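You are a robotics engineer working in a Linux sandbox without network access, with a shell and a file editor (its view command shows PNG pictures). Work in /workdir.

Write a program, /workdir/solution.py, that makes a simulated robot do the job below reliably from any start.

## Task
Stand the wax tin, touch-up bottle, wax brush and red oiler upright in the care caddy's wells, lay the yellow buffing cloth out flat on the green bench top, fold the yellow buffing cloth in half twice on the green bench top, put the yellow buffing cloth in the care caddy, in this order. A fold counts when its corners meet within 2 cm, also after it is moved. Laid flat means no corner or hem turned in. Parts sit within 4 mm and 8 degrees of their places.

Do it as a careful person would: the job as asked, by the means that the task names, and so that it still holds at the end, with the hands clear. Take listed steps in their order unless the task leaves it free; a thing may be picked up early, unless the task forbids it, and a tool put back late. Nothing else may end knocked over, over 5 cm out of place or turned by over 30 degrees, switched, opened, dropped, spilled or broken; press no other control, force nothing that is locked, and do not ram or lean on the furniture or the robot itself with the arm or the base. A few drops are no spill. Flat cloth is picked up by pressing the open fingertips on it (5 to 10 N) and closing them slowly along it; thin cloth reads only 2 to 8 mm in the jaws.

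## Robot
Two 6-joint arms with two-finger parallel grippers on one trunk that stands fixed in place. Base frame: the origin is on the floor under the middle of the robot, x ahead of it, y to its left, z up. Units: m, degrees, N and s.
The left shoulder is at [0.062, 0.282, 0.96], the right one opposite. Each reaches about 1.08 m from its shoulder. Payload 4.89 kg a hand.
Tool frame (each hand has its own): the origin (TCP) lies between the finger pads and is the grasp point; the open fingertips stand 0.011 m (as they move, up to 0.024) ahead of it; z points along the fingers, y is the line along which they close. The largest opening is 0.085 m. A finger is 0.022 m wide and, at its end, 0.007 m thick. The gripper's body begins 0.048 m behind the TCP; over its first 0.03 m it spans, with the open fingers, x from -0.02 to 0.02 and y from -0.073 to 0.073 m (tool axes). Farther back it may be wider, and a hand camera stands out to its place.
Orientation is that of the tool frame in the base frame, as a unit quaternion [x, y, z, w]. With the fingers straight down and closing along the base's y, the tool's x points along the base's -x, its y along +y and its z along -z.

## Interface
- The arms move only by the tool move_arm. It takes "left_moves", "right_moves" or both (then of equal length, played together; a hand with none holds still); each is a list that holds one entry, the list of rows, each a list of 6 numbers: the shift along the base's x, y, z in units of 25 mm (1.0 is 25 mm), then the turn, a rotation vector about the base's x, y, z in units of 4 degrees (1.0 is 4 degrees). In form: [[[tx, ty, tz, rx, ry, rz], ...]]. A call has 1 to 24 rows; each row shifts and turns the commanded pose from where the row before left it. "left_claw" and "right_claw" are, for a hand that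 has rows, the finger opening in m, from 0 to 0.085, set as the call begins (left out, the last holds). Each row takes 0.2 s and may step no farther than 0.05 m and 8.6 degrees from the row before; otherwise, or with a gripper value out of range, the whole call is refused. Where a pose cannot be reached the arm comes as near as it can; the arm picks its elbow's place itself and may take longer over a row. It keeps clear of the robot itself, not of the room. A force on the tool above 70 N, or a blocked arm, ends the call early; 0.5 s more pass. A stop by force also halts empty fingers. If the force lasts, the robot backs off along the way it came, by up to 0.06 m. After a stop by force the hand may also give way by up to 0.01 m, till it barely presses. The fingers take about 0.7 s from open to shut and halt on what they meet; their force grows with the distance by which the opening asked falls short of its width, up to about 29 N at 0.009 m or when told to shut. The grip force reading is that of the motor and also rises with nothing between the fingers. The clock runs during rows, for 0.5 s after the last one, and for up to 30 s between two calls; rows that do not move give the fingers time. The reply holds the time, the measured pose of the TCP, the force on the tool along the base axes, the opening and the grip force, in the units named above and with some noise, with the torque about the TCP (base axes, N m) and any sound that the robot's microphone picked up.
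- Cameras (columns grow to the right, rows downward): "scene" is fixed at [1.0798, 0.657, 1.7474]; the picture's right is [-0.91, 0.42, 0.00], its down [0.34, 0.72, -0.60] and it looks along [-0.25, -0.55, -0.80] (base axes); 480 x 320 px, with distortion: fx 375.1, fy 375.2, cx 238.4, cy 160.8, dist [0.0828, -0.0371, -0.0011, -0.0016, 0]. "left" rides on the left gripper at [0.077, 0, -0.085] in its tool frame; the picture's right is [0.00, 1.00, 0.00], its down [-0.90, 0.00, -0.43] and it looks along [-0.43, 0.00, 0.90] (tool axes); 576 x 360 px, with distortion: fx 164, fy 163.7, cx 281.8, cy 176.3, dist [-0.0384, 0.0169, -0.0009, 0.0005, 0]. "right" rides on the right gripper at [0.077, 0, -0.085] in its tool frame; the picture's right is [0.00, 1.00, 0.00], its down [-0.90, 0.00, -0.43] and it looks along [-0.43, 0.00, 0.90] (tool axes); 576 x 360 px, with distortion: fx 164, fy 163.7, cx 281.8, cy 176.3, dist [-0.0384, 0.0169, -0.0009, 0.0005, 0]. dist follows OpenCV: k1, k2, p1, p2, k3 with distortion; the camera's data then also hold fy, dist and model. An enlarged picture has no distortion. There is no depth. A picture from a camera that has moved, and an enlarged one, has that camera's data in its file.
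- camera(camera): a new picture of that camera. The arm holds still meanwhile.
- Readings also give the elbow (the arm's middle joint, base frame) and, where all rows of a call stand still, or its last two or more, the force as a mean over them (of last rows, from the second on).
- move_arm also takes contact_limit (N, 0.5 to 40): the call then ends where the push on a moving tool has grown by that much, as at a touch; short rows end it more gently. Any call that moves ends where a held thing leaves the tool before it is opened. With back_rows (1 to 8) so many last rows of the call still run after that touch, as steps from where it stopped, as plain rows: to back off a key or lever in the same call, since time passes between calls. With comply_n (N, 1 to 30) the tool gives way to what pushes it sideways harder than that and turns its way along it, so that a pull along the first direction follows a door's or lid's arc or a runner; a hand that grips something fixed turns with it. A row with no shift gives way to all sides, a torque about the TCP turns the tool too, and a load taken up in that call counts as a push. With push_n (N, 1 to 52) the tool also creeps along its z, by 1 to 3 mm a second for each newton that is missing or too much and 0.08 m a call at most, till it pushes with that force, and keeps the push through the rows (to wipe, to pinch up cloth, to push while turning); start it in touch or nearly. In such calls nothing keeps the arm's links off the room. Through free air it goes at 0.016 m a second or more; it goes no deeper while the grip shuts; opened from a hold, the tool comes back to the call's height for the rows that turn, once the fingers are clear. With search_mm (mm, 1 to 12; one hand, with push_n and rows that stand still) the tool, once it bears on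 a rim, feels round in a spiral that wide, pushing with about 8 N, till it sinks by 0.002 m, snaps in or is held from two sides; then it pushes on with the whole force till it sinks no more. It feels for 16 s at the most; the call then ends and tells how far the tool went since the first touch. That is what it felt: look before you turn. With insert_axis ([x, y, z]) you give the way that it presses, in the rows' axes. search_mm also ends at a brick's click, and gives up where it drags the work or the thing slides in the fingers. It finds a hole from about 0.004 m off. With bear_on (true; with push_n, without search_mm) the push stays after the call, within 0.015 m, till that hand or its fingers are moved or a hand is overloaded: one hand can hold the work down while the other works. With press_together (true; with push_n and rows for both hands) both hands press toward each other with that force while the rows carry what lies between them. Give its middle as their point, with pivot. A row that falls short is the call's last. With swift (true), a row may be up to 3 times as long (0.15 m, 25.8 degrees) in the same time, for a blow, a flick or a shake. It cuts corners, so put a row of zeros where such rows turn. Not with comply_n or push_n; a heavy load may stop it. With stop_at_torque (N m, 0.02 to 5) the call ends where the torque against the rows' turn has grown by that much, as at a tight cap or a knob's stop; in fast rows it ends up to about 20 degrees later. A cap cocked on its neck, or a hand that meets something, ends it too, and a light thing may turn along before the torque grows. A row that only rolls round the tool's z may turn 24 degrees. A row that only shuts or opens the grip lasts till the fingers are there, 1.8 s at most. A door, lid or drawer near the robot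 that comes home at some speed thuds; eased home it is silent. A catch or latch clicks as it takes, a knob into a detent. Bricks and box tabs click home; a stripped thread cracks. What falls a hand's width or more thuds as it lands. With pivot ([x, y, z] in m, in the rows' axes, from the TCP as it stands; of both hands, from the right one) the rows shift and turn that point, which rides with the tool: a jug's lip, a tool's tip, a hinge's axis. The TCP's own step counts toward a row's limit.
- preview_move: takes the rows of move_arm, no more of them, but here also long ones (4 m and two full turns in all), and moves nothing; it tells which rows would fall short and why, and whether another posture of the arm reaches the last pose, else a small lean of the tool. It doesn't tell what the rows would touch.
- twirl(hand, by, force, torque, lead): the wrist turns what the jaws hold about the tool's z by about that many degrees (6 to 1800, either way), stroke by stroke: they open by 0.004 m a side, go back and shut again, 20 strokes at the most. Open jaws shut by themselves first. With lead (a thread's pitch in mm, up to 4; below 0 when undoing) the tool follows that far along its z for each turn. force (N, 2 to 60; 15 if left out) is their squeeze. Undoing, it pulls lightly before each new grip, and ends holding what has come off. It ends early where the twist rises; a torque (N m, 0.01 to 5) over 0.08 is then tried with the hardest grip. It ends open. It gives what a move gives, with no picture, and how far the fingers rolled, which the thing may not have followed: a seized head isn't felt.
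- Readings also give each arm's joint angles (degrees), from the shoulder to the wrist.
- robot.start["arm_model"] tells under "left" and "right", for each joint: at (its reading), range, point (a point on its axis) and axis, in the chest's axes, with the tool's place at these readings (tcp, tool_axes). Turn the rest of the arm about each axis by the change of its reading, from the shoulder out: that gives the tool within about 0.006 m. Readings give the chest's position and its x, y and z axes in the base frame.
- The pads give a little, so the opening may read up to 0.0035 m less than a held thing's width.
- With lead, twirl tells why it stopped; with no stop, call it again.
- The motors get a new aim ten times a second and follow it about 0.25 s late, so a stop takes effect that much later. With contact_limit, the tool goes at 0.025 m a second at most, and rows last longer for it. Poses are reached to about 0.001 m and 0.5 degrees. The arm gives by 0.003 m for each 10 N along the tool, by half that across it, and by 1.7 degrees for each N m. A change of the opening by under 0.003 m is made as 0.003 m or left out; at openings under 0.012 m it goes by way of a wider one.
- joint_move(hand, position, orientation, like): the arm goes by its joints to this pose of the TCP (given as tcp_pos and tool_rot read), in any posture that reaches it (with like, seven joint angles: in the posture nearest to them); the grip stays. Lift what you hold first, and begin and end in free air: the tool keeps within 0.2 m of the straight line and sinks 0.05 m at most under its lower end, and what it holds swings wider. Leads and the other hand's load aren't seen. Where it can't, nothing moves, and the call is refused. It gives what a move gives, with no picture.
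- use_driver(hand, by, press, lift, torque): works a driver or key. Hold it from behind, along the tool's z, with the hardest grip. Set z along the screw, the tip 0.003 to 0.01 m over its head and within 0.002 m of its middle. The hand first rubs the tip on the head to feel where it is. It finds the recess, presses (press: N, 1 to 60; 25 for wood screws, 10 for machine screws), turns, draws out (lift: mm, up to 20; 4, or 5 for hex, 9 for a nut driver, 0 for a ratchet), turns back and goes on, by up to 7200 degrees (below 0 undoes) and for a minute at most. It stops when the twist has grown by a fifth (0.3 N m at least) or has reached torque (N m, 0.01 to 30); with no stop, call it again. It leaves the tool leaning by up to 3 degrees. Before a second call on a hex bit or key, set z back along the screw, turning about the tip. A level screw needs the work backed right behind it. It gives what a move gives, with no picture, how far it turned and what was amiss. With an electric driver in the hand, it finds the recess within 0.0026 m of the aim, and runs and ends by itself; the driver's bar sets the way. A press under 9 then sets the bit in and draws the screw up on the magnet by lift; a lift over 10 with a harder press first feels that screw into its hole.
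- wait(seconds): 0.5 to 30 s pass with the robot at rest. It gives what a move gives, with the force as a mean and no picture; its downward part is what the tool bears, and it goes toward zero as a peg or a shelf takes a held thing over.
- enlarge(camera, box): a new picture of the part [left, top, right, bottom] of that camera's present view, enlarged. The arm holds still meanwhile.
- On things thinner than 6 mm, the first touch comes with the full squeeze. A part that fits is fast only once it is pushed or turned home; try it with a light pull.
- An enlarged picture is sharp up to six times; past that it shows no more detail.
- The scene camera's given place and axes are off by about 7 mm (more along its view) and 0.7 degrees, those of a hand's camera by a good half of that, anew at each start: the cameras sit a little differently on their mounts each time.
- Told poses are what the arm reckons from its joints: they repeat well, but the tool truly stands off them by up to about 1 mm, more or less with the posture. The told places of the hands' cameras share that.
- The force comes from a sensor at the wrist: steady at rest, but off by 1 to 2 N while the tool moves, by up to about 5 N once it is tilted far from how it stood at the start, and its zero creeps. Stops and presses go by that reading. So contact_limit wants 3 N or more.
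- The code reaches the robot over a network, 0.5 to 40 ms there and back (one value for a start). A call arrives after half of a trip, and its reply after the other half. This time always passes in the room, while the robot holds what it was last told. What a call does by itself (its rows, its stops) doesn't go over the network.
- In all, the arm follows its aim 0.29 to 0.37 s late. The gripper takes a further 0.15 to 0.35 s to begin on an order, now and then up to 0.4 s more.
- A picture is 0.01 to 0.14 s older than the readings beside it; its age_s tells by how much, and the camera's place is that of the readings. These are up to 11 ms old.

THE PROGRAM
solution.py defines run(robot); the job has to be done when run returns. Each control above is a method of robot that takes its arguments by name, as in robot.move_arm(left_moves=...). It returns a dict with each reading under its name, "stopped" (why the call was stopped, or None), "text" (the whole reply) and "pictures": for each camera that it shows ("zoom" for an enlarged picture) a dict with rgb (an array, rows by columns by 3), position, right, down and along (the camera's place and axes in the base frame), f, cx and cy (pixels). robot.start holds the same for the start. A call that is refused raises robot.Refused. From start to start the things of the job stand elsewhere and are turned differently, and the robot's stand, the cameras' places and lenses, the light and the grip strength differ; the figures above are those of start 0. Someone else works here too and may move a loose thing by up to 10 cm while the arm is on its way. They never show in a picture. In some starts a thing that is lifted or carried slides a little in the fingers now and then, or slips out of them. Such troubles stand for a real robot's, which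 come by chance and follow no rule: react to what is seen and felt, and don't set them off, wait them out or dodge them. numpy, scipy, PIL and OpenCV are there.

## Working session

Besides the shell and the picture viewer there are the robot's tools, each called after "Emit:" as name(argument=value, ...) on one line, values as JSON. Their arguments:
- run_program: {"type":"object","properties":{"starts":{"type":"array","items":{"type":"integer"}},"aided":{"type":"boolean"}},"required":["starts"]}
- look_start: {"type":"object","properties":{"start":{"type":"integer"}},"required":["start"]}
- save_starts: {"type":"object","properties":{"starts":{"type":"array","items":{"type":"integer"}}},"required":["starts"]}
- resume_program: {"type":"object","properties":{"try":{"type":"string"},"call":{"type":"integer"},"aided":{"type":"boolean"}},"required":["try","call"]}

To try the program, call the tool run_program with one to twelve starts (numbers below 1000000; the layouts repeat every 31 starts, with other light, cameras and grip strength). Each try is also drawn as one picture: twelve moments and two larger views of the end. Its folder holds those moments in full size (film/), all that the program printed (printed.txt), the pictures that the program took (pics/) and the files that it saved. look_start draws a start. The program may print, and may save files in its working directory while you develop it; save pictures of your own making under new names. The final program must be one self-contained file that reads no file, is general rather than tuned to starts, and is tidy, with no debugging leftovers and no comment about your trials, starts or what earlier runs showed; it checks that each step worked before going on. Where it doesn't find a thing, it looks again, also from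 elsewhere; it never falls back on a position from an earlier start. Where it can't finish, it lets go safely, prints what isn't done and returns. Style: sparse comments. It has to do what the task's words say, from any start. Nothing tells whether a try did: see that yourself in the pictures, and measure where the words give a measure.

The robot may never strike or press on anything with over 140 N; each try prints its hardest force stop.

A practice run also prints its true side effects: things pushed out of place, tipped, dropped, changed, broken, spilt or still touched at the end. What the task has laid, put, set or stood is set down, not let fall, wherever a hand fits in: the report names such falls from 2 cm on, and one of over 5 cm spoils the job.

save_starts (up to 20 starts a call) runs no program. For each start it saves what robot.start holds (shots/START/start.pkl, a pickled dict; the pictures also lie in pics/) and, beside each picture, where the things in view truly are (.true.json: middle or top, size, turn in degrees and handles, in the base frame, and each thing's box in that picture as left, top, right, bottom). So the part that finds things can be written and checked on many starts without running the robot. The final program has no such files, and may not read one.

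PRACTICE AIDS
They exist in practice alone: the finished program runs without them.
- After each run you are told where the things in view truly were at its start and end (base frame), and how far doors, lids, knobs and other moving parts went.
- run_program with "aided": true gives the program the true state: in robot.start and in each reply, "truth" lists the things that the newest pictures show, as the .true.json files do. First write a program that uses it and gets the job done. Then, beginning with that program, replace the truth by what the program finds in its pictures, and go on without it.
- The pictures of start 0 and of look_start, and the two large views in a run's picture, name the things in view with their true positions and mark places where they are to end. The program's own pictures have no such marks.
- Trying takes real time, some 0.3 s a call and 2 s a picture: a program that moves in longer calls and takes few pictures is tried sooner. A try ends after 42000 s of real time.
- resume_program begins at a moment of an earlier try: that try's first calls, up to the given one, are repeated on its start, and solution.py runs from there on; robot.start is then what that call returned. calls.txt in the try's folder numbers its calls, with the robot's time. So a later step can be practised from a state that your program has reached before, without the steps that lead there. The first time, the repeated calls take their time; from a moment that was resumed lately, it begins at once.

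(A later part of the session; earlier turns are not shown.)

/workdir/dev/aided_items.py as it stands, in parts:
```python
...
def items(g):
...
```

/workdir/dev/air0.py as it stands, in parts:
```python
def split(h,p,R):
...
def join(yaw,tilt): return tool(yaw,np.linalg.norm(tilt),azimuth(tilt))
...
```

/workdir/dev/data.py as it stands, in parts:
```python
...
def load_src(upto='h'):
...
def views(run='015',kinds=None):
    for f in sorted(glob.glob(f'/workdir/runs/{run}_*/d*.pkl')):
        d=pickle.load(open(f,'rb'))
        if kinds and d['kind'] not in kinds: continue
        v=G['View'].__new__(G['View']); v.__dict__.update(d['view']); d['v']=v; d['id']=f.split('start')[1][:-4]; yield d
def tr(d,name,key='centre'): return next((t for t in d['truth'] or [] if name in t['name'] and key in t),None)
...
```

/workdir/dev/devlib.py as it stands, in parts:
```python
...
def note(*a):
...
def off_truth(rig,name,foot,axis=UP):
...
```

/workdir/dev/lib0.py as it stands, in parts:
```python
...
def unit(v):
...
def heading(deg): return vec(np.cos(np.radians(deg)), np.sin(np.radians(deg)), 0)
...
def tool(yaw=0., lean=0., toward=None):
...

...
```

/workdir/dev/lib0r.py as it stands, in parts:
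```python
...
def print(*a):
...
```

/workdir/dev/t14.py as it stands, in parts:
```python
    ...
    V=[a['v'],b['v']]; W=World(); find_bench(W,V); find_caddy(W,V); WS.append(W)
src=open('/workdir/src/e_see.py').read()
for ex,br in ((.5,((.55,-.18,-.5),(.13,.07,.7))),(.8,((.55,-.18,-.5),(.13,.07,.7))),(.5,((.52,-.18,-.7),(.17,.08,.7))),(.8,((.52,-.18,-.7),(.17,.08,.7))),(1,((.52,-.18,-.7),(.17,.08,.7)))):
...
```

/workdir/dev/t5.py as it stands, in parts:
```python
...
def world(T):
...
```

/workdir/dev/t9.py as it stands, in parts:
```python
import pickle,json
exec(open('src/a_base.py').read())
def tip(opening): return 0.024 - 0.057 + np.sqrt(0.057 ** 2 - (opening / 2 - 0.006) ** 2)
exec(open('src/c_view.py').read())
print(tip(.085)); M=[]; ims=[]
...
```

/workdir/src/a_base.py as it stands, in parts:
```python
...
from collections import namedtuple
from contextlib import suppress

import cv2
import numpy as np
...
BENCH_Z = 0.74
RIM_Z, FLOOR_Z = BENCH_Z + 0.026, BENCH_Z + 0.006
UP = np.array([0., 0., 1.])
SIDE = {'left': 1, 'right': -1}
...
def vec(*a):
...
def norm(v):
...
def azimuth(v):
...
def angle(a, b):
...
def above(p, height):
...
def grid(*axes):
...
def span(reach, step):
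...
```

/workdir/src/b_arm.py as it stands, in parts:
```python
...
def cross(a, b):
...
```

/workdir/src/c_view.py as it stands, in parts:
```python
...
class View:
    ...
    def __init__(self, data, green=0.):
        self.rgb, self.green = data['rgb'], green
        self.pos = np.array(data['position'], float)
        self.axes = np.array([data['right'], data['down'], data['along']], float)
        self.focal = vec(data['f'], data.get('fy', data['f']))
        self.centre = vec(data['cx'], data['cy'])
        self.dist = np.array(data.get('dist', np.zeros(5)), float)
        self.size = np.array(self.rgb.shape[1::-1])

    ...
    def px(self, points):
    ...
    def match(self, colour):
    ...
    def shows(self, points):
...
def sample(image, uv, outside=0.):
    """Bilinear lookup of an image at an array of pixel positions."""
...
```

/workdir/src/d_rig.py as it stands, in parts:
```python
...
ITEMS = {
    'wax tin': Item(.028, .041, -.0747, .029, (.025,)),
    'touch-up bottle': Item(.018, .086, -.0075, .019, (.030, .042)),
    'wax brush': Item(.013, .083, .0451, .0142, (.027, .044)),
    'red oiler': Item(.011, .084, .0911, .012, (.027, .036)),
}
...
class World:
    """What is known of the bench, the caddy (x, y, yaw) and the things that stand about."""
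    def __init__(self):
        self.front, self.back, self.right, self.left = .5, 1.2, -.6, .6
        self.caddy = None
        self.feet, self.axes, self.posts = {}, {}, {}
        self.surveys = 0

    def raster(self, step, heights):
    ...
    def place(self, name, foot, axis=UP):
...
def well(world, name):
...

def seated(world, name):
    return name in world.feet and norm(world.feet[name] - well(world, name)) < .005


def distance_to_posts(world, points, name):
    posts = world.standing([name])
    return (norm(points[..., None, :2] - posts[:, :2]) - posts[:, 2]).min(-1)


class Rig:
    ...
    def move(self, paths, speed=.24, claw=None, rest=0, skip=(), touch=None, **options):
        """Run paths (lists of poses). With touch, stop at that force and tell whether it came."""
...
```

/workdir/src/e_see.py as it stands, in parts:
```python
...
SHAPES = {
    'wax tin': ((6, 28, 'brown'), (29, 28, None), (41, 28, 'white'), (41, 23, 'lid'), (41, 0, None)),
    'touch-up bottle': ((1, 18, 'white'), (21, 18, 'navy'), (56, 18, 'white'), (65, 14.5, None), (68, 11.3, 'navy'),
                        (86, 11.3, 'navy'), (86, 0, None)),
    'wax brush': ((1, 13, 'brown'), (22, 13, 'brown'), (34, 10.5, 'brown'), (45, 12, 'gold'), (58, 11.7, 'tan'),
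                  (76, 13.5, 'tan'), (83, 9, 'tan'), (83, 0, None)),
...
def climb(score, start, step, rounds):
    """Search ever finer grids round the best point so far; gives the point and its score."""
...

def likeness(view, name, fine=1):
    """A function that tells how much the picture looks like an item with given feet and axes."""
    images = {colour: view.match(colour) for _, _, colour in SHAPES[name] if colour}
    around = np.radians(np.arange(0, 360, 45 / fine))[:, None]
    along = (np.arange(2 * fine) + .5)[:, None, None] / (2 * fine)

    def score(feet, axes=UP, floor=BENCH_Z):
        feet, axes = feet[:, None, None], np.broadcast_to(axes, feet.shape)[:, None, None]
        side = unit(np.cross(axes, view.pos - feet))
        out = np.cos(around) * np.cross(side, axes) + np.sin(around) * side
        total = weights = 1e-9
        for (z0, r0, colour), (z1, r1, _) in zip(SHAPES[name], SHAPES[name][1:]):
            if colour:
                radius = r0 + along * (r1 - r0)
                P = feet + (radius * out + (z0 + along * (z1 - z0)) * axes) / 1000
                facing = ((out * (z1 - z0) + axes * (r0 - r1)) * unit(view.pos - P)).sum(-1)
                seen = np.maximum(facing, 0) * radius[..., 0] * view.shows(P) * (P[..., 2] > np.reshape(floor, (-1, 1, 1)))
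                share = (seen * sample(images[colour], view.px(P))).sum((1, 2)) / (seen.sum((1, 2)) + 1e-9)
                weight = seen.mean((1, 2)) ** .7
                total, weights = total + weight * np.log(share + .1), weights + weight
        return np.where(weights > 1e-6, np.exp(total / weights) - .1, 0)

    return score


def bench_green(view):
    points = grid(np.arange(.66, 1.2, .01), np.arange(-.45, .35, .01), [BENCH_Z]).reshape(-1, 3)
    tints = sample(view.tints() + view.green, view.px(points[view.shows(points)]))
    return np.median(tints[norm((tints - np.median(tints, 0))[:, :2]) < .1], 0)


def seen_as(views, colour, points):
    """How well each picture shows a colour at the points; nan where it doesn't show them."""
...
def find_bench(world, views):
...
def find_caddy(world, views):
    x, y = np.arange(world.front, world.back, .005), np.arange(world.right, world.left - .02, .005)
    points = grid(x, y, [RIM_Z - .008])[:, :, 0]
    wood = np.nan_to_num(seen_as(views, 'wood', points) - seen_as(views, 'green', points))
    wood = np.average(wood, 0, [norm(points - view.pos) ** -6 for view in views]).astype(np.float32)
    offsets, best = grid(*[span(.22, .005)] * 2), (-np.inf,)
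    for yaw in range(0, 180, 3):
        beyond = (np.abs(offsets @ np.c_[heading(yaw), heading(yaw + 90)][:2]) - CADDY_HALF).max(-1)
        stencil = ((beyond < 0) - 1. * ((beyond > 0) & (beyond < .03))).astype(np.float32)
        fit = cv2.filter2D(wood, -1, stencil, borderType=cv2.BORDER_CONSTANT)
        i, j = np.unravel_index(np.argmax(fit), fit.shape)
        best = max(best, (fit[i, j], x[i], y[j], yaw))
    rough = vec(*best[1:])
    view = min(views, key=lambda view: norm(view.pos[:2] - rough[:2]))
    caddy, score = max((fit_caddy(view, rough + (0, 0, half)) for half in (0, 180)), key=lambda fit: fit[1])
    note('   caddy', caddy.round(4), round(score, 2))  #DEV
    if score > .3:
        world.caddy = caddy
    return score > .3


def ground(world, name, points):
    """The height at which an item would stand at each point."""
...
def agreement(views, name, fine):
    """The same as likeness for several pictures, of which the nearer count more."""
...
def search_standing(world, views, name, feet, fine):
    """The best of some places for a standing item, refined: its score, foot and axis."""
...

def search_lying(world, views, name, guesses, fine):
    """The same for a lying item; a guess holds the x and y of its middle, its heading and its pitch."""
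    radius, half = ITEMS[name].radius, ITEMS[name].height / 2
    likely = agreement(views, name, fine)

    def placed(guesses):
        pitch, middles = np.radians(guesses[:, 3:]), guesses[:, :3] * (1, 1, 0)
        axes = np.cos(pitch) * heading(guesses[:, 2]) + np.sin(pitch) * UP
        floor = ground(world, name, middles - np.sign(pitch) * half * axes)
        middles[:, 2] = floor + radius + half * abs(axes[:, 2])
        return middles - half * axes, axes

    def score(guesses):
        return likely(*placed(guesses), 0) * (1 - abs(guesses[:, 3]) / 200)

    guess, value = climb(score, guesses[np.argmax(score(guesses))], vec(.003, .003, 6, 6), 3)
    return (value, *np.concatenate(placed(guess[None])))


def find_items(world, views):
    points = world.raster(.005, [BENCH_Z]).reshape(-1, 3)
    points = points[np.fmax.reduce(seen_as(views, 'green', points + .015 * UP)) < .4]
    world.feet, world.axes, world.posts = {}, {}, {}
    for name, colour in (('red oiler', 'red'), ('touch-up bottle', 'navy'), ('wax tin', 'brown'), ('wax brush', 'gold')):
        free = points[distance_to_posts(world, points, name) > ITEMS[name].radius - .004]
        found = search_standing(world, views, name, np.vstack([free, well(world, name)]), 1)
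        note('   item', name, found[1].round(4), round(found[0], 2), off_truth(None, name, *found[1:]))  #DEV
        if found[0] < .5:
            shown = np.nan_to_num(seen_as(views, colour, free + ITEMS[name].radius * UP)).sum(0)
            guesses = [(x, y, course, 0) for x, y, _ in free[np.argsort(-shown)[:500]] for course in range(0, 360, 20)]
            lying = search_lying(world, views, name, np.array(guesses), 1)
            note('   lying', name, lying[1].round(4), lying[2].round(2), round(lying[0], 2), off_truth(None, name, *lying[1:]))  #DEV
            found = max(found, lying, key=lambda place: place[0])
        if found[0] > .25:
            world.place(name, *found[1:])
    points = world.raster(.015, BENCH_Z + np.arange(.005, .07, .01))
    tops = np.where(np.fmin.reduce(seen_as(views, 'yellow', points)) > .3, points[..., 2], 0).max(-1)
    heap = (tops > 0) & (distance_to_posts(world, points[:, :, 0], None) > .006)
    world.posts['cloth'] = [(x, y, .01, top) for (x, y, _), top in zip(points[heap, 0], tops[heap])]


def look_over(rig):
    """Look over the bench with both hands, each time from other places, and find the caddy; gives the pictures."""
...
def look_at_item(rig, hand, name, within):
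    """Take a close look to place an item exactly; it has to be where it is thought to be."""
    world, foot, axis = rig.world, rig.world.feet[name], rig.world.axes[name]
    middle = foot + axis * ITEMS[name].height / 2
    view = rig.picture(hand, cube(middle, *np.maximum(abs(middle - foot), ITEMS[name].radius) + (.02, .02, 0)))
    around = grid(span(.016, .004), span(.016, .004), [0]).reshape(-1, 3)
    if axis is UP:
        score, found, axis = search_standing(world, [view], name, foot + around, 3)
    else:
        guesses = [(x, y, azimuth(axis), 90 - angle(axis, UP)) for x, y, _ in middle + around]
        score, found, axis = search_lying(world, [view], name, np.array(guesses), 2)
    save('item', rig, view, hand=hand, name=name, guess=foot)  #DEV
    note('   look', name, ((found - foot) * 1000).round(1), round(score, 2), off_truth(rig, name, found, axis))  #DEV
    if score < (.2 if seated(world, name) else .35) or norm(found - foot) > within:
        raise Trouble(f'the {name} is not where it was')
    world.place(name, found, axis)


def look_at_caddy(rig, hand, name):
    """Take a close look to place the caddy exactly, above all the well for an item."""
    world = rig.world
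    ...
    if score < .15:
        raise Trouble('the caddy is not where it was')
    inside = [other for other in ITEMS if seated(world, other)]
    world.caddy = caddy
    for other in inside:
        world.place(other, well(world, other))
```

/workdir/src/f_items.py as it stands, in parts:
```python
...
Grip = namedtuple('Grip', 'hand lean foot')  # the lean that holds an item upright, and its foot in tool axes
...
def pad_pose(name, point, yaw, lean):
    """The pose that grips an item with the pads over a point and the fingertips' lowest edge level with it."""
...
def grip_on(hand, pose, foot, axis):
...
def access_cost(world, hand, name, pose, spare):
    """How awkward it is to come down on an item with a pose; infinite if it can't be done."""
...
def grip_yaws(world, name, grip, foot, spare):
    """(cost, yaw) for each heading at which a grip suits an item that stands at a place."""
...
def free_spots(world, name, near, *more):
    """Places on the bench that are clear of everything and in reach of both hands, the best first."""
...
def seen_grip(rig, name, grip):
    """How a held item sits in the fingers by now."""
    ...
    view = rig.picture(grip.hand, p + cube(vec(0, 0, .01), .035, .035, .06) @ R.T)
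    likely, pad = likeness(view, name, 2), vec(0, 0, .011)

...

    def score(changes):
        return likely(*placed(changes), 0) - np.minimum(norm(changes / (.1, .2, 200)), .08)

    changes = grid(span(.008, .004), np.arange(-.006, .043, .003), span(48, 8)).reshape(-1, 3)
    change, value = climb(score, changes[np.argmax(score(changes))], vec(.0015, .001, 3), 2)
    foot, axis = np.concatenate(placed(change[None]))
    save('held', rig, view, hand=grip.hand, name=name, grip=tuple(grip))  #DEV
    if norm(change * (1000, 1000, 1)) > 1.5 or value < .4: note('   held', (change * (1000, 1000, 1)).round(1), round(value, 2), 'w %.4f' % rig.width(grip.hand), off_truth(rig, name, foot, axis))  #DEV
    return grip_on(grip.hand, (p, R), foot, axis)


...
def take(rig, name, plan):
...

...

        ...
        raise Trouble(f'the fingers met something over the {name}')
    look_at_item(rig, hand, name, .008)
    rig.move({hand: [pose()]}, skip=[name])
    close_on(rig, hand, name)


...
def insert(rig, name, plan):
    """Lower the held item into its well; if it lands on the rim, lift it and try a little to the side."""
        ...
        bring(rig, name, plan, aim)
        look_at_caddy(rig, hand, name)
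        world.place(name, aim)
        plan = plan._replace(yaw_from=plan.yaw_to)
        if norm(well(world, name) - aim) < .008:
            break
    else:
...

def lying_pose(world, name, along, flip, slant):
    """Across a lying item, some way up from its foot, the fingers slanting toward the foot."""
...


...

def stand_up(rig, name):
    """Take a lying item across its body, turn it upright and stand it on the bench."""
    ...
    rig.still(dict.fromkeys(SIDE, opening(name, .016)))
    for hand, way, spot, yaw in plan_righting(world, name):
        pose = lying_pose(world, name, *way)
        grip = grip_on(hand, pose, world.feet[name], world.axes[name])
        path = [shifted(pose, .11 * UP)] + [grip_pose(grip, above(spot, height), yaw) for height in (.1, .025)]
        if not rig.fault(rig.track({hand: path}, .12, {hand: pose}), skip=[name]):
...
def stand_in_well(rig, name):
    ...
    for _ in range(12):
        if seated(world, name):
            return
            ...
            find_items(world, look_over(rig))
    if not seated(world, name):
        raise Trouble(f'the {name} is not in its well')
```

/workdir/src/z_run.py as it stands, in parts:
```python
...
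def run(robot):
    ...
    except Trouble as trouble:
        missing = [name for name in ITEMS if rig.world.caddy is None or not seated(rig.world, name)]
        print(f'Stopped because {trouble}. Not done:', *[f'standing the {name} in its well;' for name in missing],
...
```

View /workdir/dev/m.png

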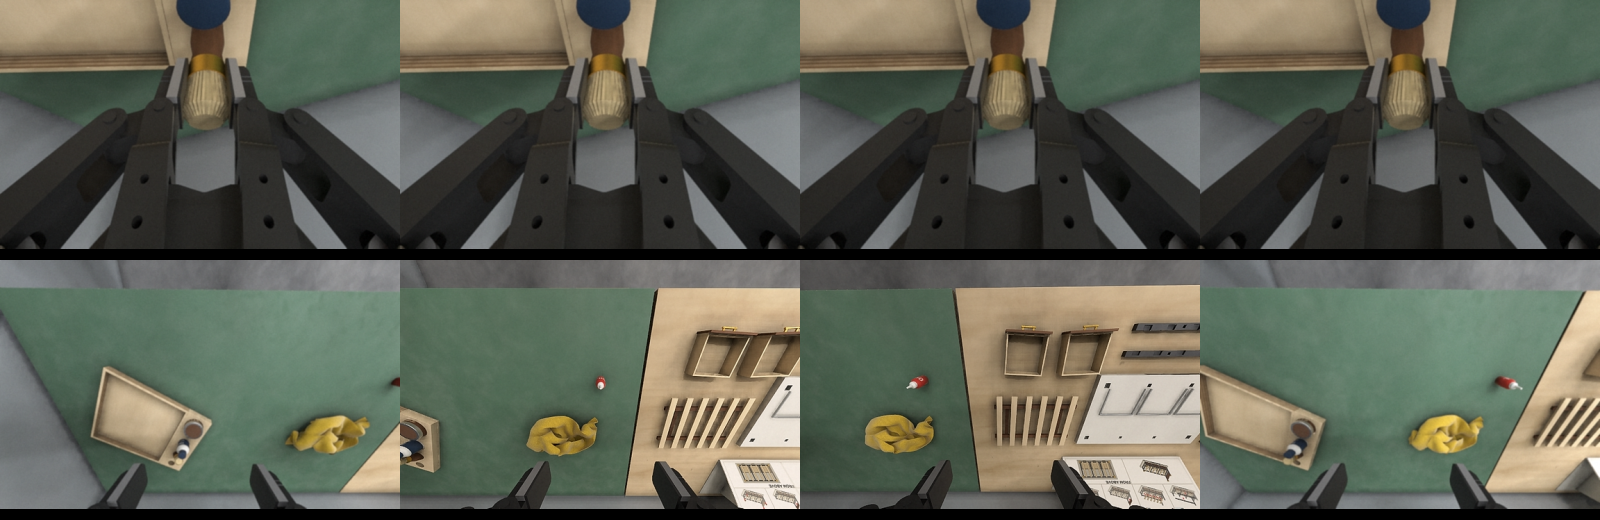

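```bash
cd /workdir && cat > dev/ed.py <<'E'
def sub(path, old, new, n=1):
    path='/workdir/'+path; s=open(path).read(); assert s.count(old)>=1, (path, old[:60]); open(path,'w').write(s.replace(old,new,n))
def between(path, a, b, new):
    path='/workdir/'+path; s=open(path).read(); i=s.index(a); j=s.index(b,i) if b else len(s); open(path,'w').write(s[:i]+new+s[j:])
E
python3 - <<'E'
import sys; sys.path.insert(0,'dev')
from ed import *
between('src/e_see.py','def likeness(','def bench_green','''def hidden(world, view, name, middle):
    """The pixels in which other items stand before an item with a given middle."""
    mask = np.zeros(view.size[::-1], np.uint8)
    for other, foot in world.feet.items():
        if other != name and world.axes[other] is UP and norm((foot - view.pos)[:2]) < norm((middle - view.pos)[:2]):
            rings = [foot + (z * UP + (r + 1) * heading(np.arange(0, 360, 30))) / 1000 for z, r, _ in SHAPES[other]]
            for pair in zip(rings, rings[1:]):
                uv = view.px(np.vstack(pair))
                if uv.min() > -1e4:
                    cv2.fillConvexPoly(mask, cv2.convexHull(uv.astype(np.int32)), 1)
    return mask > 0


def likeness(view, name, fine):
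    """A function that tells how much the picture looks like an item with given feet and axes."""
    images = {colour: np.where(view.hidden, np.float32(.4), view.match(colour)) for _, _, colour in SHAPES[name] if colour}
    around = np.radians(np.arange(0, 360, 45 / fine))[:, None]
    along = (np.arange(2 * fine) + .5)[:, None, None] / (2 * fine)

    def score(feet, axes, floor):
        feet, axes = feet[:, None, None], np.broadcast_to(axes, feet.shape)[:, None, None]
        side = unit(np.cross(axes, view.pos - feet))
        out = np.cos(around) * np.cross(side, axes) + np.sin(around) * side
        total = weights = 1e-9
        for (z0, r0, colour), (z1, r1, _) in zip(SHAPES[name], SHAPES[name][1:]):
            if colour:
                radius, centre = (r0 + along * (r1 - r0)) / 1000, feet + (z0 + along * (z1 - z0)) * axes / 1000
                P = centre + radius * out
                facing = ((out * (z1 - z0) + axes * (r0 - r1)) * unit(view.pos - P)).sum(-1)
                seen = np.maximum(facing, 0) * radius[..., 0] * view.shows(P) * (P[..., 2] > np.reshape(floor, (-1, 1, 1)))
                share = (seen * sample(images[colour], view.px(P))).sum((1, 2)) / (seen.sum((1, 2)) + 1e-9)
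                beside = sample(images[colour], view.px(centre + (radius + OUT[0]) * side * vec([1], [-1]))).mean((1, 2))
                weight = seen.mean((1, 2)) ** .7
                total += weight * np.log(share * (1 - OUT[1] * beside * (z1 - z0 > 8)) + .1)
                weights += weight
        return np.where(weights > 1e-6, np.exp(total / weights) - .1, 0)

    return score


OUT=[.002,.5]


''')
sub('src/c_view.py',"self.rgb, self.green = data['rgb'], green","self.rgb, self.green, self.hidden = data['rgb'], green, False")
sub('dev/data.py',"v.__dict__.update(d['view']);","v.hidden=False; v.__dict__.update(d['view']);")
sub('src/d_rig.py',"self.feet, self.axes, self.posts = {}, {}, {}\n","self.feet, self.axes, self.posts, self.seated = {}, {}, {}, set()\n")
between('src/d_rig.py','def seated(','def distance_to_posts','')
between('src/e_see.py','def find_items(',"    points = world.raster(.015",'''def find_items(world, views):
    world.feet, world.axes, world.posts = {}, {}, {}
    for name in world.seated:
        world.place(name, well(world, name))

    def places(name, step, height):
        points = world.raster(step, [BENCH_Z]).reshape(-1, 3)
        points = points[np.fmax.reduce(seen_as(views, 'green', points + height * UP)) < .4]
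        return points[distance_to_posts(world, points, name) > ITEMS[name].radius - .004]

    for name in ('red oiler', 'touch-up bottle', 'wax tin', 'wax brush'):
        if name in world.seated:
            continue
        found = search_standing(world, views, name, np.vstack([places(name, .005, .03), well(world, name)]), 1)
        note('   item', name, found[1].round(4), round(found[0], 2), off_truth(None, name, *found[1:]))  #DEV
        if found[0] < .45:
            guesses = [(x, y, course, 0) for x, y, _ in places(name, .01, ITEMS[name].radius) for course in range(0, 360, 20)]
            lying = search_lying(world, views, name, np.array(guesses), 1)
            note('   lying', name, lying[1].round(4), lying[2].round(2), round(lying[0], 2), off_truth(None, name, *lying[1:]))  #DEV
            found = max(found, lying, key=lambda place: place[0])
        if found[0] > .2:
            world.place(name, *found[1:])
''')
sub('src/e_see.py',"    around = grid(span(.016","    view.hidden = hidden(world, view, name, middle)\n    around = grid(span(.016")
sub('src/e_see.py',"(.2 if seated(world, name) else .35)",".2")
sub('src/e_see.py',"""    inside = [other for other in ITEMS if seated(world, other)]
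    world.caddy = caddy
    for other in inside:""","""    world.caddy = caddy
    for other in world.seated:""")
sub('src/f_items.py',"    likely, pad =","    view.hidden = hidden(rig.world, view, name, p)\n    likely, pad =")
sub('src/f_items.py',"""    look_at_caddy(rig, hand, name)
    look_at_item(rig, hand, name, .005)
""","""    look_at_caddy(rig, hand, name)
    world.place(name, well(world, name))
    look_at_item(rig, hand, name, .005)
    world.seated.add(name)
""")
sub('src/f_items.py',"if seated(world, name):","if name in world.seated:")
sub('src/f_items.py',"if not seated(world, name):","if name not in world.seated:")
sub('src/z_run.py',"if rig.world.caddy is None or not seated(rig.world, name)]","if name not in rig.world.seated]")
E
cat > dev/t31.py <<'E'
import sys,time; sys.path.insert(0,'/workdir/dev')
from data import *
g=load_src('f'); g['save']=lambda *a,**k:0; g['off_truth']=lambda *a:''
globals().update({k:v for k,v in g.items() if not k.startswith('__')})
def world_of(d):
    W=World(); c=tr(d,'caddy'); W.caddy=vec(*c['centre'][:2],c['yaw']) if c else vec(5,5,0)
    for n in ITEMS:
        t=tr(d,n)
        if t and t['tilt']<10: W.place(n,vec(*t['centre'][:2],t['foot_top_z'][0]))
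    return W
class FR:
    def __init__(s,d): s.d=d; s.world=world_of(d)
    def pose(s,h): return s.d['poses'][h][:2]
    def width(s,h): return s.d['poses'][h][2]
    def picture(s,*a): return s.d['v']
if __name__=='__main__':
  D=[d for r in sys.argv[1].split(',') for d in views(r,['held']) if tr(d,d['name'])]
  for o in eval(sys.argv[2]):
    g['OUT'][:]=o; E=[];bad=[];t0=time.time()
    for d in D:
        grip=Grip(*d['grip']); p,R=d['poses'][grip.hand][:2]; n=d['name']; s=seen_grip(FR(d),n,grip); t=tr(d,n)
        cen=lambda G_: p+R@(G_.foot+tool(0,G_.lean)[2]*ITEMS[n].height/2)
        e=norm(cen(s)-t['centre'])*1000; E.append(e)
        if e>4.5 or norm(s.foot-grip.foot)>.005: bad.append('%s %s e%.0f true%.0f seen%.0f'%(d['id'],n[-5:],e,1000*norm(cen(grip)-t['centre']),1000*norm(s.foot-grip.foot)))
    print(o,len(E),np.percentile(E,[50,90,99]).round(1),'%.2fs'%((time.time()-t0)/len(E)),bad)
E
python3 dev/t31.py 032 "[(.002,0),(.002,.5),(.001,.8),(.002,.9)]"
```

```text
(0.002, 0) 167 [ 2.  20.3 25.8] 0.14s ['110/d07 ottle e11 true21 seen31', '110/d08 ottle e11 true21 seen31', '110/d09 ottle e10 true10 seen0', '131/d100 oiler e25 true24 seen1', '131/d110 oiler e26 true1 seen25', '131/d111 oiler e26 true1 seen25', '131/d112 oiler e26 true25 seen0', '131/d113 oiler e25 true25 seen0', '131/d114 oiler e27 true26 seen0', '131/d115 oiler e25 true25 seen0', '131/d77 oiler e26 true0 seen26', '131/d94 oiler e26 true0 seen25', '131/d95 oiler e25 true0 seen25', '131/d96 oiler e25 true24 seen1', '131/d97 oiler e25 true25 seen1', '131/d98 oiler e25 true25 seen0', '131/d99 oiler e24 true24 seen0', '132/d102 brush e20 true20 seen0', '132/d103 brush e20 true20 seen0', '132/d104 brush e20 true20 seen0', '132/d12 ottle e4 true2 seen6', '132/d57 ottle e19 true2 seen17', '132/d58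 ottle e19 true2 seen17', '132/d59 ottle e21 true19 seen2', '132/d60 ottle e19 true18 seen1', '132/d61 ottle e19 true18 seen1', '132/d62 ottle e16 true19 seen4', '132/d71 ottle e18 true3 seen20', '132/d72 ottle e18 true3 seen20', '132/d73 ottle e19 true18 seen1', '132/d74 ottle e19 true18 seen1', '132/d75 ottle e19 true18 seen2', '132/d76 ottle e19 true18 seen2']
(0.002, 0.5) 167 [ 1.8 17.7 25.3] 0.13s ['110/d07 ottle e4 true21 seen25', '110/d08 ottle e4 true21 seen26', '110/d09 ottle e10 true10 seen0', '131/d100 oiler e24 true24 seen0', '131/d112 oiler e25 true25 seen0', '131/d113 oiler e25 true25 seen0', '131/d114 oiler e26 true26 seen0', '131/d115 oiler e25 true25 seen0', '131/d96 oiler e25 true24 seen1', '131/d97 oiler e25 true25 seen1', '131/d98 oiler e25 true25 seen0', '131/d99 oiler e24 true24 seen0', '132/d102 brush e20 true20 seen0', '132/d103 brush e20 true20 seen0', '132/d104 brush e20 true20 seen0', '132/d57 ottle e16 true2 seen14', '132/d58 ottle e17 true2 seen16', '132/d59 ottle e19 true19 seen1', '132/d60 ottle e17 true18 seen3', '132/d61 ottle e19 true18 seen1', '132/d62 ottle e16 true19 seen5', '132/d71 ottle e16 true3 seen18', '132/d72 ottle e15 true3 seen17', '132/d73 ottle e19 true18 seen1', '132/d74 ottle e18 true18 seen1', '132/d75 ottle e18 true18 seen2', '132/d76 ottle e18 true18 seen2']
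(0.001, 0.8) 167 [ 1.5 14.3 57.1] 0.13s ['110/d07 ottle e4 true21 seen25', '110/d08 ottle e3 true21 seen25', '110/d09 ottle e10 true10 seen0', '131/d100 oiler e24 true24 seen0', '131/d112 oiler e25 true25 seen0', '131/d113 oiler e25 true25 seen0', '131/d114 oiler e26 true26 seen0', '131/d115 oiler e25 true25 seen0', '131/d96 oiler e24 true24 seen0', '131/d97 oiler e25 true25 seen0', '131/d98 oiler e25 true25 seen0', '131/d99 oiler e24 true24 seen0', '132/d102 brush e58 true20 seen78', '132/d103 brush e58 true20 seen69', '132/d104 brush e57 true20 seen68', '132/d59 ottle e17 true19 seen3', '132/d60 ottle e14 true18 seen6', '132/d61 ottle e14 true18 seen6', '132/d62 ottle e10 true19 seen8', '132/d73 ottle e18 true18 seen1', '132/d74 ottle e18 true18 seen1', '132/d75 ottle e13 true18 seen7', '132/d76 ottle e17 true18 seen1']
(0.002, 0.9) 167 [ 1.7 15.7 25.3] 0.13s ['110/d07 ottle e4 true21 seen25', '110/d08 ottle e4 true21 seen26', '110/d09 ottle e10 true10 seen0', '131/d100 oiler e23 true24 seen4', '131/d112 oiler e25 true25 seen0', '131/d113 oiler e25 true25 seen0', '131/d114 oiler e26 true26 seen0', '131/d115 oiler e25 true25 seen0', '131/d96 oiler e24 true24 seen0', '131/d97 oiler e25 true25 seen0', '131/d98 oiler e25 true25 seen0', '131/d99 oiler e22 true24 seen4', '132/d102 brush e20 true20 seen0', '132/d103 brush e20 true20 seen0', '132/d104 brush e20 true20 seen0', '132/d59 ottle e17 true19 seen3', '132/d60 ottle e16 true18 seen4', '132/d61 ottle e16 true18 seen4', '132/d62 ottle e15 true19 seen5', '132/d71 ottle e14 true3 seen15', '132/d72 ottle e12 true3 seen14', '132/d73 ottle e18 true18 seen1', '132/d74 ottle e18 true18 seen2', '132/d75 ottle e15 true18 seen6', '132/d76 ottle e16 true18 seen5']
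```

```bash
cd /workdir && python3 - <<'E'
import sys; sys.path.insert(0,'dev')
from ed import *
sub('src/f_items.py',"- np.minimum(norm(changes / (.1, .2, 200)), .08)","- (changes[:, 0] / .014) ** 2 - np.minimum(abs(changes[:, 1:]) / (.2, 200), .06).sum(1)")
sub('src/f_items.py',"grid(span(.008, .004), np.arange","grid(span(.002, .002), np.arange")
sub('src/f_items.py',"vec(.0015, .001, 3)","vec(.001, .001, 3)")
sub('dev/t31.py',"if tr(d,d['name'])]","if tr(d,d['name'])]\n  skip=['110/d09']+['131/d%d'%i for i in (96,97,98,99,100,112,113,114,115)]+['132/d%d'%i for i in (102,103,104,59,60,61,62,73,74,75,76)]; D=[d for d in D if d['id'] not in skip]")
E
python3 dev/t31.py 032 "[(.002,0),(.002,.5),(.0015,.7)]"
cat > dev/t32.py <<'E'
from t31 import *
D=[d for r in sys.argv[1].split(',') for d in views(r,['item']) if tr(d,d['name']) and tr(d,d['name'])['tilt']<3]
for o in eval(sys.argv[2]):
    g['OUT'][:]=o; E={}
    for d in D:
        n=d['name']; t=tr(d,n); r=FR(d); r.world.place(n,d['guess']); p,R=r.pose(d['hand'])
        S=[]; g['note']=lambda *a:S.append(a[3])
        try: look_at_item(r,d['hand'],n,.02)
        except Trouble: continue
        e=(r.world.feet[n]-t['centre'])[:2]; f=-unit(R[:2,0]); kind='well' if t['foot_top_z'][0]>.744 else 'far' if p[2]>.85 else 'near'
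        E.setdefault((kind,n[-5:]),[]).append((1000*e@f,1000*(e[1]*f[0]-e[0]*f[1]),S[0]))
    print(o)
    for kind in ('far','near','well'): print('  ',kind,*['%s %+.1f±%.1f %+.1f±%.1f s%.2f/%.2f |'%(k[1],*np.c_[np.mean(v,0),np.std(v,0)].ravel()[:5],np.min(v,0)[2]) for k,v in sorted(E.items()) if k[0]==kind])
E
cd dev; python3 t32.py 030 "[(.002,0),(.002,.5),(.0015,.7)]"
```

```text
(0.002, 0) 146 [1.5 2.7 3.6] 0.10s ['110/d07 ottle e3 true21 seen25', '110/d08 ottle e4 true21 seen25']
(0.002, 0.5) 146 [1.4 2.5 3.4] 0.10s ['110/d07 ottle e3 true21 seen25', '110/d08 ottle e3 true21 seen24']
(0.0015, 0.7) 146 [1.3 2.4 3.2] 0.10s ['110/d07 ottle e2 true21 seen24', '110/d08 ottle e3 true21 seen24']
(0.002, 0)
   far brush +0.1±0.7 +0.5±0.7 s0.67/0.58 | oiler +0.2±0.5 +0.5±0.5 s0.71/0.66 | ottle -0.8±0.7 +0.3±0.6 s0.70/0.62 | x tin -0.7±0.7 -0.2±0.7 s0.75/0.72 |
   near brush +0.5±1.1 +0.3±0.5 s0.69/0.57 | oiler +1.0±1.0 +0.5±0.4 s0.68/0.49 | ottle +0.3±1.2 +0.3±0.5 s0.58/0.45 | x tin -0.8±0.8 +0.3±0.5 s0.69/0.58 |
   well brush +0.0±0.8 -0.0±0.9 s0.67/0.55 | oiler +0.0±0.8 +0.1±0.5 s0.76/0.65 | ottle +1.0±1.6 +0.4±0.4 s0.56/0.45 | x tin -0.7±0.5 +0.1±0.7 s0.81/0.77 |
(0.002, 0.5)
   far brush +0.1±0.7 +0.5±0.7 s0.67/0.58 | oiler +0.3±0.5 +0.6±0.6 s0.70/0.65 | ottle -0.7±0.7 +0.3±0.7 s0.68/0.62 | x tin -0.7±0.7 -0.2±0.7 s0.75/0.72 |
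   near brush +0.5±1.1 +0.3±0.5 s0.69/0.56 | oiler +1.0±1.0 +0.5±0.4 s0.68/0.49 | ottle +0.2±1.2 +0.3±0.4 s0.57/0.45 | x tin -0.8±0.8 +0.3±0.5 s0.69/0.58 |
   well brush -0.0±0.7 -0.1±0.8 s0.64/0.54 | oiler +0.2±0.9 +0.1±0.5 s0.73/0.61 | ottle +1.3±1.4 +0.4±0.4 s0.55/0.45 | x tin -0.7±0.5 +0.1±0.7 s0.80/0.76 |
(0.0015, 0.7)
   far brush +0.1±0.7 +0.5±0.7 s0.67/0.58 | oiler +0.3±0.5 +0.5±0.6 s0.70/0.63 | ottle -0.7±0.7 +0.2±0.7 s0.65/0.59 | x tin -0.7±0.7 -0.2±0.7 s0.75/0.72 |
   near brush +0.4±1.1 +0.3±0.5 s0.69/0.56 | oiler +1.0±1.0 +0.5±0.4 s0.67/0.49 | ottle +0.2±1.2 +0.3±0.5 s0.57/0.45 | x tin -0.8±0.8 +0.3±0.5 s0.69/0.58 |
   well brush -0.0±0.7 -0.1±0.7 s0.62/0.53 | oiler +0.2±0.8 +0.1±0.6 s0.71/0.59 | ottle +1.3±1.4 +0.4±0.4 s0.54/0.44 | x tin -0.8±0.5 +0.1±0.6 s0.80/0.76 |
```

```bash
cd /workdir && python3 - <<'E'
import sys; sys.path.insert(0,'dev')
from ed import *
sub('src/e_see.py',"OUT=[.002,.5]\n\n\n","")
sub('src/e_see.py',"OUT[0]",".0015"); sub('src/e_see.py',"OUT[1]",".7")
sub('src/f_items.py',"""    look_at_item(rig, hand, name, .008)
    rig.move({hand: [pose()]}, skip=[name])
""","""    before = rig.world.feet[name]
    look_at_item(rig, hand, name, .008)
    if norm(rig.world.feet[name] - before) < .004:
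        rig.world.place(name, (2 * before + rig.world.feet[name]) / 3)
    rig.move({hand: [pose()]}, skip=[name])
""")
sub('src/f_items.py',"> 1.5 or value < .4","> 4.5 or value < .25")
E
cat > dev/t33.py <<'E'
from t31 import *
import itertools
for run in sys.argv[1].split(','):
  D=sorted(views(run,['survey']),key=lambda d:(d['id'].split('/')[0],int(d['id'].split('/d')[1])))
  groups=[D[i:i+4] for i in range(0,len(D),4)]; cnt={}
  for G4 in groups:
    s=G4[0]['id'].split('/')[0]; cnt[s]=cnt.get(s,0)+1
    if cnt[s]>int(sys.argv[2]): continue
    V=[d['v'] for d in G4]; W=World(); L=[]; g['note']=lambda *a:L.append(a); t0=time.time()
    find_bench(W,V); find_caddy(W,V)
    T={n:next((tr(d,n) for d in G4 if tr(d,n)),None) for n in ITEMS}
    W.seated={n for n,t in T.items() if t and t['tilt']<5 and norm(vec(*t['centre'][:2],t['foot_top_z'][0])-well(W,n))<.007}
    if len(W.seated)==4: continue
    find_items(W,V); out=[]
    for n,t in T.items():
        if n in W.seated or not t: continue
        sc='/'.join('%.2f'%a[-2] for a in L if a[1] is n or (isinstance(a[1],str) and a[1]==n))
        out.append('%s t%d %s %s'%(n[-5:],t['tilt'],'%se%.0f'%('L' if W.axes[n] is not g['UP'] else 'S',1000*norm(W.feet[n]+W.axes[n]*ITEMS[n].height/2-t['centre'])) if n in W.feet else 'MISSING',sc))
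    print(G4[0]['id'],' | '.join(out),'%.0fs'%(time.time()-t0))
E
cd dev; python3 t33.py 032 7; python3 t33.py 030 3 | grep -v "^[0-9]*/d01"
```

```text
110/d01 x tin t0 Se2 0.58 | ottle t0 Se3 0.46 | brush t0 Se3 0.40/0.25 | oiler t0 Se2 0.49 7s
110/d10 x tin t0 Se3 0.62 | ottle t0 Se2 0.47 | brush t0 Se3 0.48 | oiler t0 Se2 0.53 3s
110/d18 x tin t0 Se2 0.56 | ottle t0 Se2 0.46 | brush t90 Le0 0.20/0.58 | oiler t0 Se2 0.51 8s
110/d44 brush t90 Le0 0.21/0.57 | oiler t0 Se2 0.50 6s
110/d48 brush t90 Le1 0.19/0.61 | oiler t0 Se2 0.55 6s
110/d52 brush t90 Le1 0.22/0.58 | oiler t0 Se2 0.48 6s
110/d56 brush t90 Le0 0.20/0.57 | oiler t0 Se2 0.51 6s
131/d01 x tin t0 Se2 0.62 | ottle t0 Se3 0.51 | brush t0 Se2 0.55 | oiler t0 Se2 0.53 3s
131/d08 x tin t0 Se3 0.61 | ottle t0 Se2 0.49 | brush t0 Se2 0.53 | oiler t90 Le3 0.27/0.58 6s
131/d16 x tin t0 Se2 0.60 | ottle t0 Se2 0.47 | brush t90 Le2 0.22/0.63 | oiler t90 Le3 0.29/0.58 9s
131/d22 x tin t0 Se2 0.63 | ottle t0 Se2 0.52 | brush t90 Le2 0.22/0.63 | oiler t90 Le3 0.25/0.59 10s
131/d83 oiler t0 Se2 0.52 1s
131/d101 oiler t0 Se1 0.54 1s
131/d116 oiler t0 Se2 0.53 1s
132/d01 x tin t0 Se2 0.56 | ottle t0 Se3 0.44/0.29 | brush t0 Se3 0.53 | oiler t0 Se3 0.54 6s
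132/d13 x tin t0 Se2 0.54 | ottle t90 Le3 0.17/0.54 | brush t0 Se2 0.51 | oiler t0 Se3 0.54 6s
132/d38 x tin t0 Se2 0.57 | ottle t90 Le2 0.20/0.54 | brush t0 Se2 0.52 | oiler t0 Se3 0.54 6s
132/d63 ottle t0 Se2 0.53 | brush t0 Se2 0.52 | oiler t0 Se3 0.55 3s
132/d77 ottle t0 Se3 0.52 | brush t0 Se2 0.53 | oiler t0 Se3 0.54 3s
132/d105 ottle t3 Se7 0.47 | brush t29 Le251 0.26/0.32 | oiler t0 Se3 0.55 6s
132/d121 ottle t3 Se5 0.43/0.30 | brush t29 Le253 0.23/0.30 | oiler t90 Le4 0.16/0.49 10s
101/d07 x tin t0 Se1 0.60 | ottle t0 Se1 0.52 | brush t0 Se1 0.54 | oiler t0 Se1 0.51 3s
107/d22 oiler t0 Se3 0.58 1s
107/d28 oiler t0 Se2 0.58 1s
110/d22 oiler t90 Le2 0.21/0.67 3s
110/d27 oiler t90 Le2 0.23/0.66 3s
115/d22 oiler t0 Se3 0.62 1s
115/d29 oiler t90 Le3 0.27/0.57 3s
117/d25 ottle t47 Le12 0.23/0.54 3s
117/d29 ottle t47 Le12 0.22/0.58 3s
123/d15 ottle t23 Le16 0.28/0.40 | brush t0 Se1 0.57 | oiler t0 Se1 0.58 5s
123/d20 ottle t23 Le15 0.29/0.39 | brush t0 Se1 0.55 | oiler t0 Se1 0.59 5s
```

```bash
cd /workdir && python3 - <<'E'
import sys; sys.path.insert(0,'dev')
from ed import *
between('src/e_see.py','def search_lying(','def find_items(','''def search_lying(world, views, name, guesses, fine):
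    """The same for an item that lies, or leans in its well; a guess is the x and y of its middle, its heading and its pitch."""
    radius, half = ITEMS[name].radius, ITEMS[name].height / 2
    likely = agreement(views, name, fine)

    def placed(guesses):
        pitch, middles = np.radians(np.minimum(guesses[:, 3:], 75)), guesses[:, :3] * (1, 1, 0)
        axes = np.cos(pitch) * heading(guesses[:, 2]) + np.sin(pitch) * UP
        middles[:, 2] = ground(world, name, middles - np.sign(pitch) * half * axes) + radius + half * abs(axes[:, 2])
        feet = middles - half * axes
        leaning = (guesses[:, 3] > 25) & (norm((feet - well(world, name))[:, :2]) < .012)
        feet[leaning, 2] = RIM_Z - .005
        return feet, axes, leaning

    def score(guesses):
        feet, axes, leaning = placed(guesses)
        return likely(feet, axes, leaning * RIM_Z) * np.where(leaning, .9, 1 - abs(guesses[:, 3]) / 200)

    guess, value = climb(score, guesses[np.argmax(score(guesses))], vec(.003, .003, 6, 6), 3)
    return (value, *np.concatenate(placed(guess[None])[:2]))


''')
sub('src/e_see.py',"""            lying = search_lying(world, views, name, np.array(guesses), 1)
""","""            guesses += [(*(well(world, name) + ITEMS[name].height / 2 * np.cos(np.radians(pitch)) * heading(course))[:2], course, pitch)
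                        for course in range(0, 360, 15) for pitch in range(35, 80, 10)]
            lying = search_lying(world, views, name, np.array(guesses), 1)
""")
sub('src/e_see.py',"if score < .2 or norm(found","if score < .3 or norm(found")
between('src/f_items.py','def lying_pose(','def stand_up(','''def lying_pose(world, name, flip, slant):
    """Across the body of a lying item, the fingers slanting toward its foot."""
    foot, axis, item = world.feet[name], world.axes[name], ITEMS[name]
    return pad_pose(name, foot + item.grips[-1] * axis - min(item.radius - .002, .014) * UP, azimuth(flip * axis), -flip * slant)


def plan_righting(world, name):
    """Ways to take a lying item, each with where and at what heading to stand it, the best first."""
    options = []
    for hand, flip, slant in product(SIDE, (1, -1), range(-10, 51, 10)):
        pose = lying_pose(world, name, flip, slant)
        grip = grip_on(hand, pose, world.feet[name], world.axes[name])
        options.append((access_cost(world, hand, name, pose, .016) + abs(grip.lean) / 30, grip, (flip, slant)))
    for cost, grip, way in sorted(options, key=lambda option: option[0]):
        for spot in free_spots(world, name, above((world.front, world.feet[name][1]), 0))[:6]:
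            yaws = cost < np.inf and grip_yaws(world, name, grip, spot, .008)
            if yaws:
                yield grip, way, spot, min(yaws)[1]
                break


''')
sub('src/f_items.py',"""    for hand, way, spot, yaw in plan_righting(world, name):
        pose = lying_pose(world, name, *way)
        grip = grip_on(hand, pose, world.feet[name], world.axes[name])
""","""    for grip, way, spot, yaw in plan_righting(world, name):
        hand, pose = grip.hand, lying_pose(world, name, *way)
""")
sub('src/a_base.py',"from contextlib import suppress\n","from contextlib import suppress\nfrom itertools import product\n")
sub('dev/t33.py',"    if len(W.seated)==4: continue\n","    if not any(t and t['tilt']>5 for t in T.values()): continue\n")
sub('dev/t33.py',"'L' if W.axes[n] is not g['UP']","'L%.0f'%angle(W.axes[n],UP) if W.axes[n] is not g['UP']")
E
cd dev; python3 t33.py 032 7 | grep "^132"; python3 t33.py 030 3
```

```text
132/d13 x tin t0 Se2 0.54 | ottle t90 L93e3 0.17/0.54 | brush t0 Se2 0.51 | oiler t0 Se3 0.54 6s
132/d38 x tin t0 Se2 0.57 | ottle t90 L91e2 0.20/0.54 | brush t0 Se2 0.52 | oiler t0 Se3 0.54 6s
132/d105 ottle t3 Se7 0.47 | brush t29 L90e251 0.26/0.32 | oiler t0 Se3 0.55 5s
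132/d121 ottle t3 Se5 0.43/0.30 | brush t29 L90e253 0.23/0.30 | oiler t90 L90e4 0.16/0.49 10s
110/d22 oiler t90 L90e2 0.21/0.67 4s
110/d27 oiler t90 L90e2 0.23/0.66 3s
115/d29 oiler t90 L89e3 0.27/0.57 3s
117/d25 ottle t47 L46e3 0.23/0.58 3s
117/d29 ottle t47 L46e2 0.22/0.61 3s
123/d15 ottle t23 L23e3 0.28/0.62 | brush t0 Se1 0.57 | oiler t0 Se1 0.58 5s
123/d20 ottle t23 L21e3 0.29/0.62 | brush t0 Se1 0.55 | oiler t0 Se1 0.59 5s
```

```bash
cd /workdir && cat > dev/t34.py <<'E'
import re,glob,sys,numpy as np
for f in sorted(glob.glob('/workdir/runs/%s_*/log.txt'%sys.argv[1])):
    R=open(f).read().split('ROUND ')[1:14]; out=[]
    for a,b in zip(R,R[1:]):
        m=re.search(r'pairs \[\(([-\d.]+), ([\d.]+)',a); C=re.findall(r'corner (left|right) \[ *([-\d.]+) +([-\d.]+) *\].*flaw ([\d.]+)',a); T=re.findall(r'taut ([\d.]+)',a); lay=re.search(r'lay (\w+)',a)
        if not(m and T and lay): continue
        l=[c for c in C if c[0]=='left'][0]; r=[c for c in C if c[0]=='right'][0]; ar=lambda s:(re.search(r'area ([\d.]+)',s) or [0,'-'])[1][:4]
        out.append('a%s s%s L%.0f T%s %s>%s'%(ar(a),m[1],1000*np.hypot(float(l[1])-float(r[1]),float(l[2])-float(r[2])),T[0][2:],lay[1][0],ar(b)))
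    if out: print(f.split('start')[1][:3],' | '.join(out))
E
python3 dev/t34.py 030; ls runs/030_start107/v0[5-9]* runs/030_start116/v1[0-3]* ; python3 dev/mont.py 3 520 $(ls runs/030_start107/v*tip.jpg | sed -n '3p') $(ls runs/030_start116/v*tip.jpg | sed -n '5p') $(ls runs/030_start107/v*tip.jpg | sed -n '5p') $(ls runs/030_start94/v*survey.jpg | sed -n '2p') $(ls runs/030_start107/v*survey.jpg | sed -n '4p') $(ls runs/030_start116/v*survey.jpg | sed -n '3p')  $(ls runs/030_start108/v*survey.jpg | sed -n '2p') $(ls runs/030_start103/v*survey.jpg | sed -n '2p') $(ls runs/030_start122/v*survey.jpg | sort -V | sed -n '2p')
```

```text
101 a0.82 s1.2 L329 T274 t>1.00 | a1.00 s0.9 L333 T275 a>0.95 | a0.95 s1.5 L326 T268 t>1.00
103 a0.75 s4.6 L326 T265 t>0.99
108 a0.70 s3.3 L259 T270 t>0.98 | a0.98 s0.2 L337 T279 a>0.94 | a0.94 s1.2 L320 T267 t>1.00 | a0.82 s3.8 L306 T253 t>0.95 | a0.95 s1.4 L295 T250 a>0.86 | a0.86 s1.4 L337 T280 t>0.99 | a0.99 s1.0 L337 T277 a>0.94 | a0.94 s0.7 L326 T269 t>1.00
116 a0.62 s8.8 L350 T326 a>0.87 | a0.87 s1.3 L322 T265 t>1.00
117 a0.83 s9.5 L294 T246 t>0.92 | a0.92 s4.5 L326 T263 a>0.89 | a0.89 s0.7 L320 T262 t>0.94 | a0.94 s3.1 L326 T266 a>0.93 | a0.93 s-0.2 L339 T281 t>0.98
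120 a0.79 s1.3 L285 T226 t>0.85 | a0.85 s1.3 L285 T224 a>0.78 | a0.78 s1.0 L300 T246 t>0.87 | a0.87 s1.4 L298 T240 a>0.84 | a0.84 s0.9 L289 T242 t>0.89 | a0.89 s0.8 L301 T242 a>0.83 | a0.83 s0.9 L301 T244 t>0.90 | a0.90 s1.3 L297 T244 a>0.84 | a0.69 s2.5 L328 T264 t>0.96
122 a0.64 s6.2 L372 T422 a>0.82 | a0.82 s4.2 L317 T263 t>0.90 | a0.90 s1.6 L332 T281 a>0.79 | a0.79 s-0.6 L334 T277 t>0.84 | a0.84 s1.6 L340 T277 a>0.76 | a0.76 s-0.0 L332 T274 t>0.81 | a0.81 s2.6 L340 T278 a>0.95 | a0.95 s-0.2 L329 T273 t>0.90 | a0.90 s2.3 L321 T266 a>0.96 | a0.96 s0.0 L331 T271 t>0.81 | a0.81 s3.2 L347 T298 a>0.71
runs/030_start107/v05_tip.jpg
runs/030_start107/v06_left.jpg
runs/030_start107/v07_tip.jpg
runs/030_start107/v08_survey.jpg
runs/030_start107/v09_left.jpg
runs/030_start116/v10_left.jpg
runs/030_start116/v11_tip.jpg
runs/030_start116/v12_survey.jpg
runs/030_start116/v13_left.jpg
```

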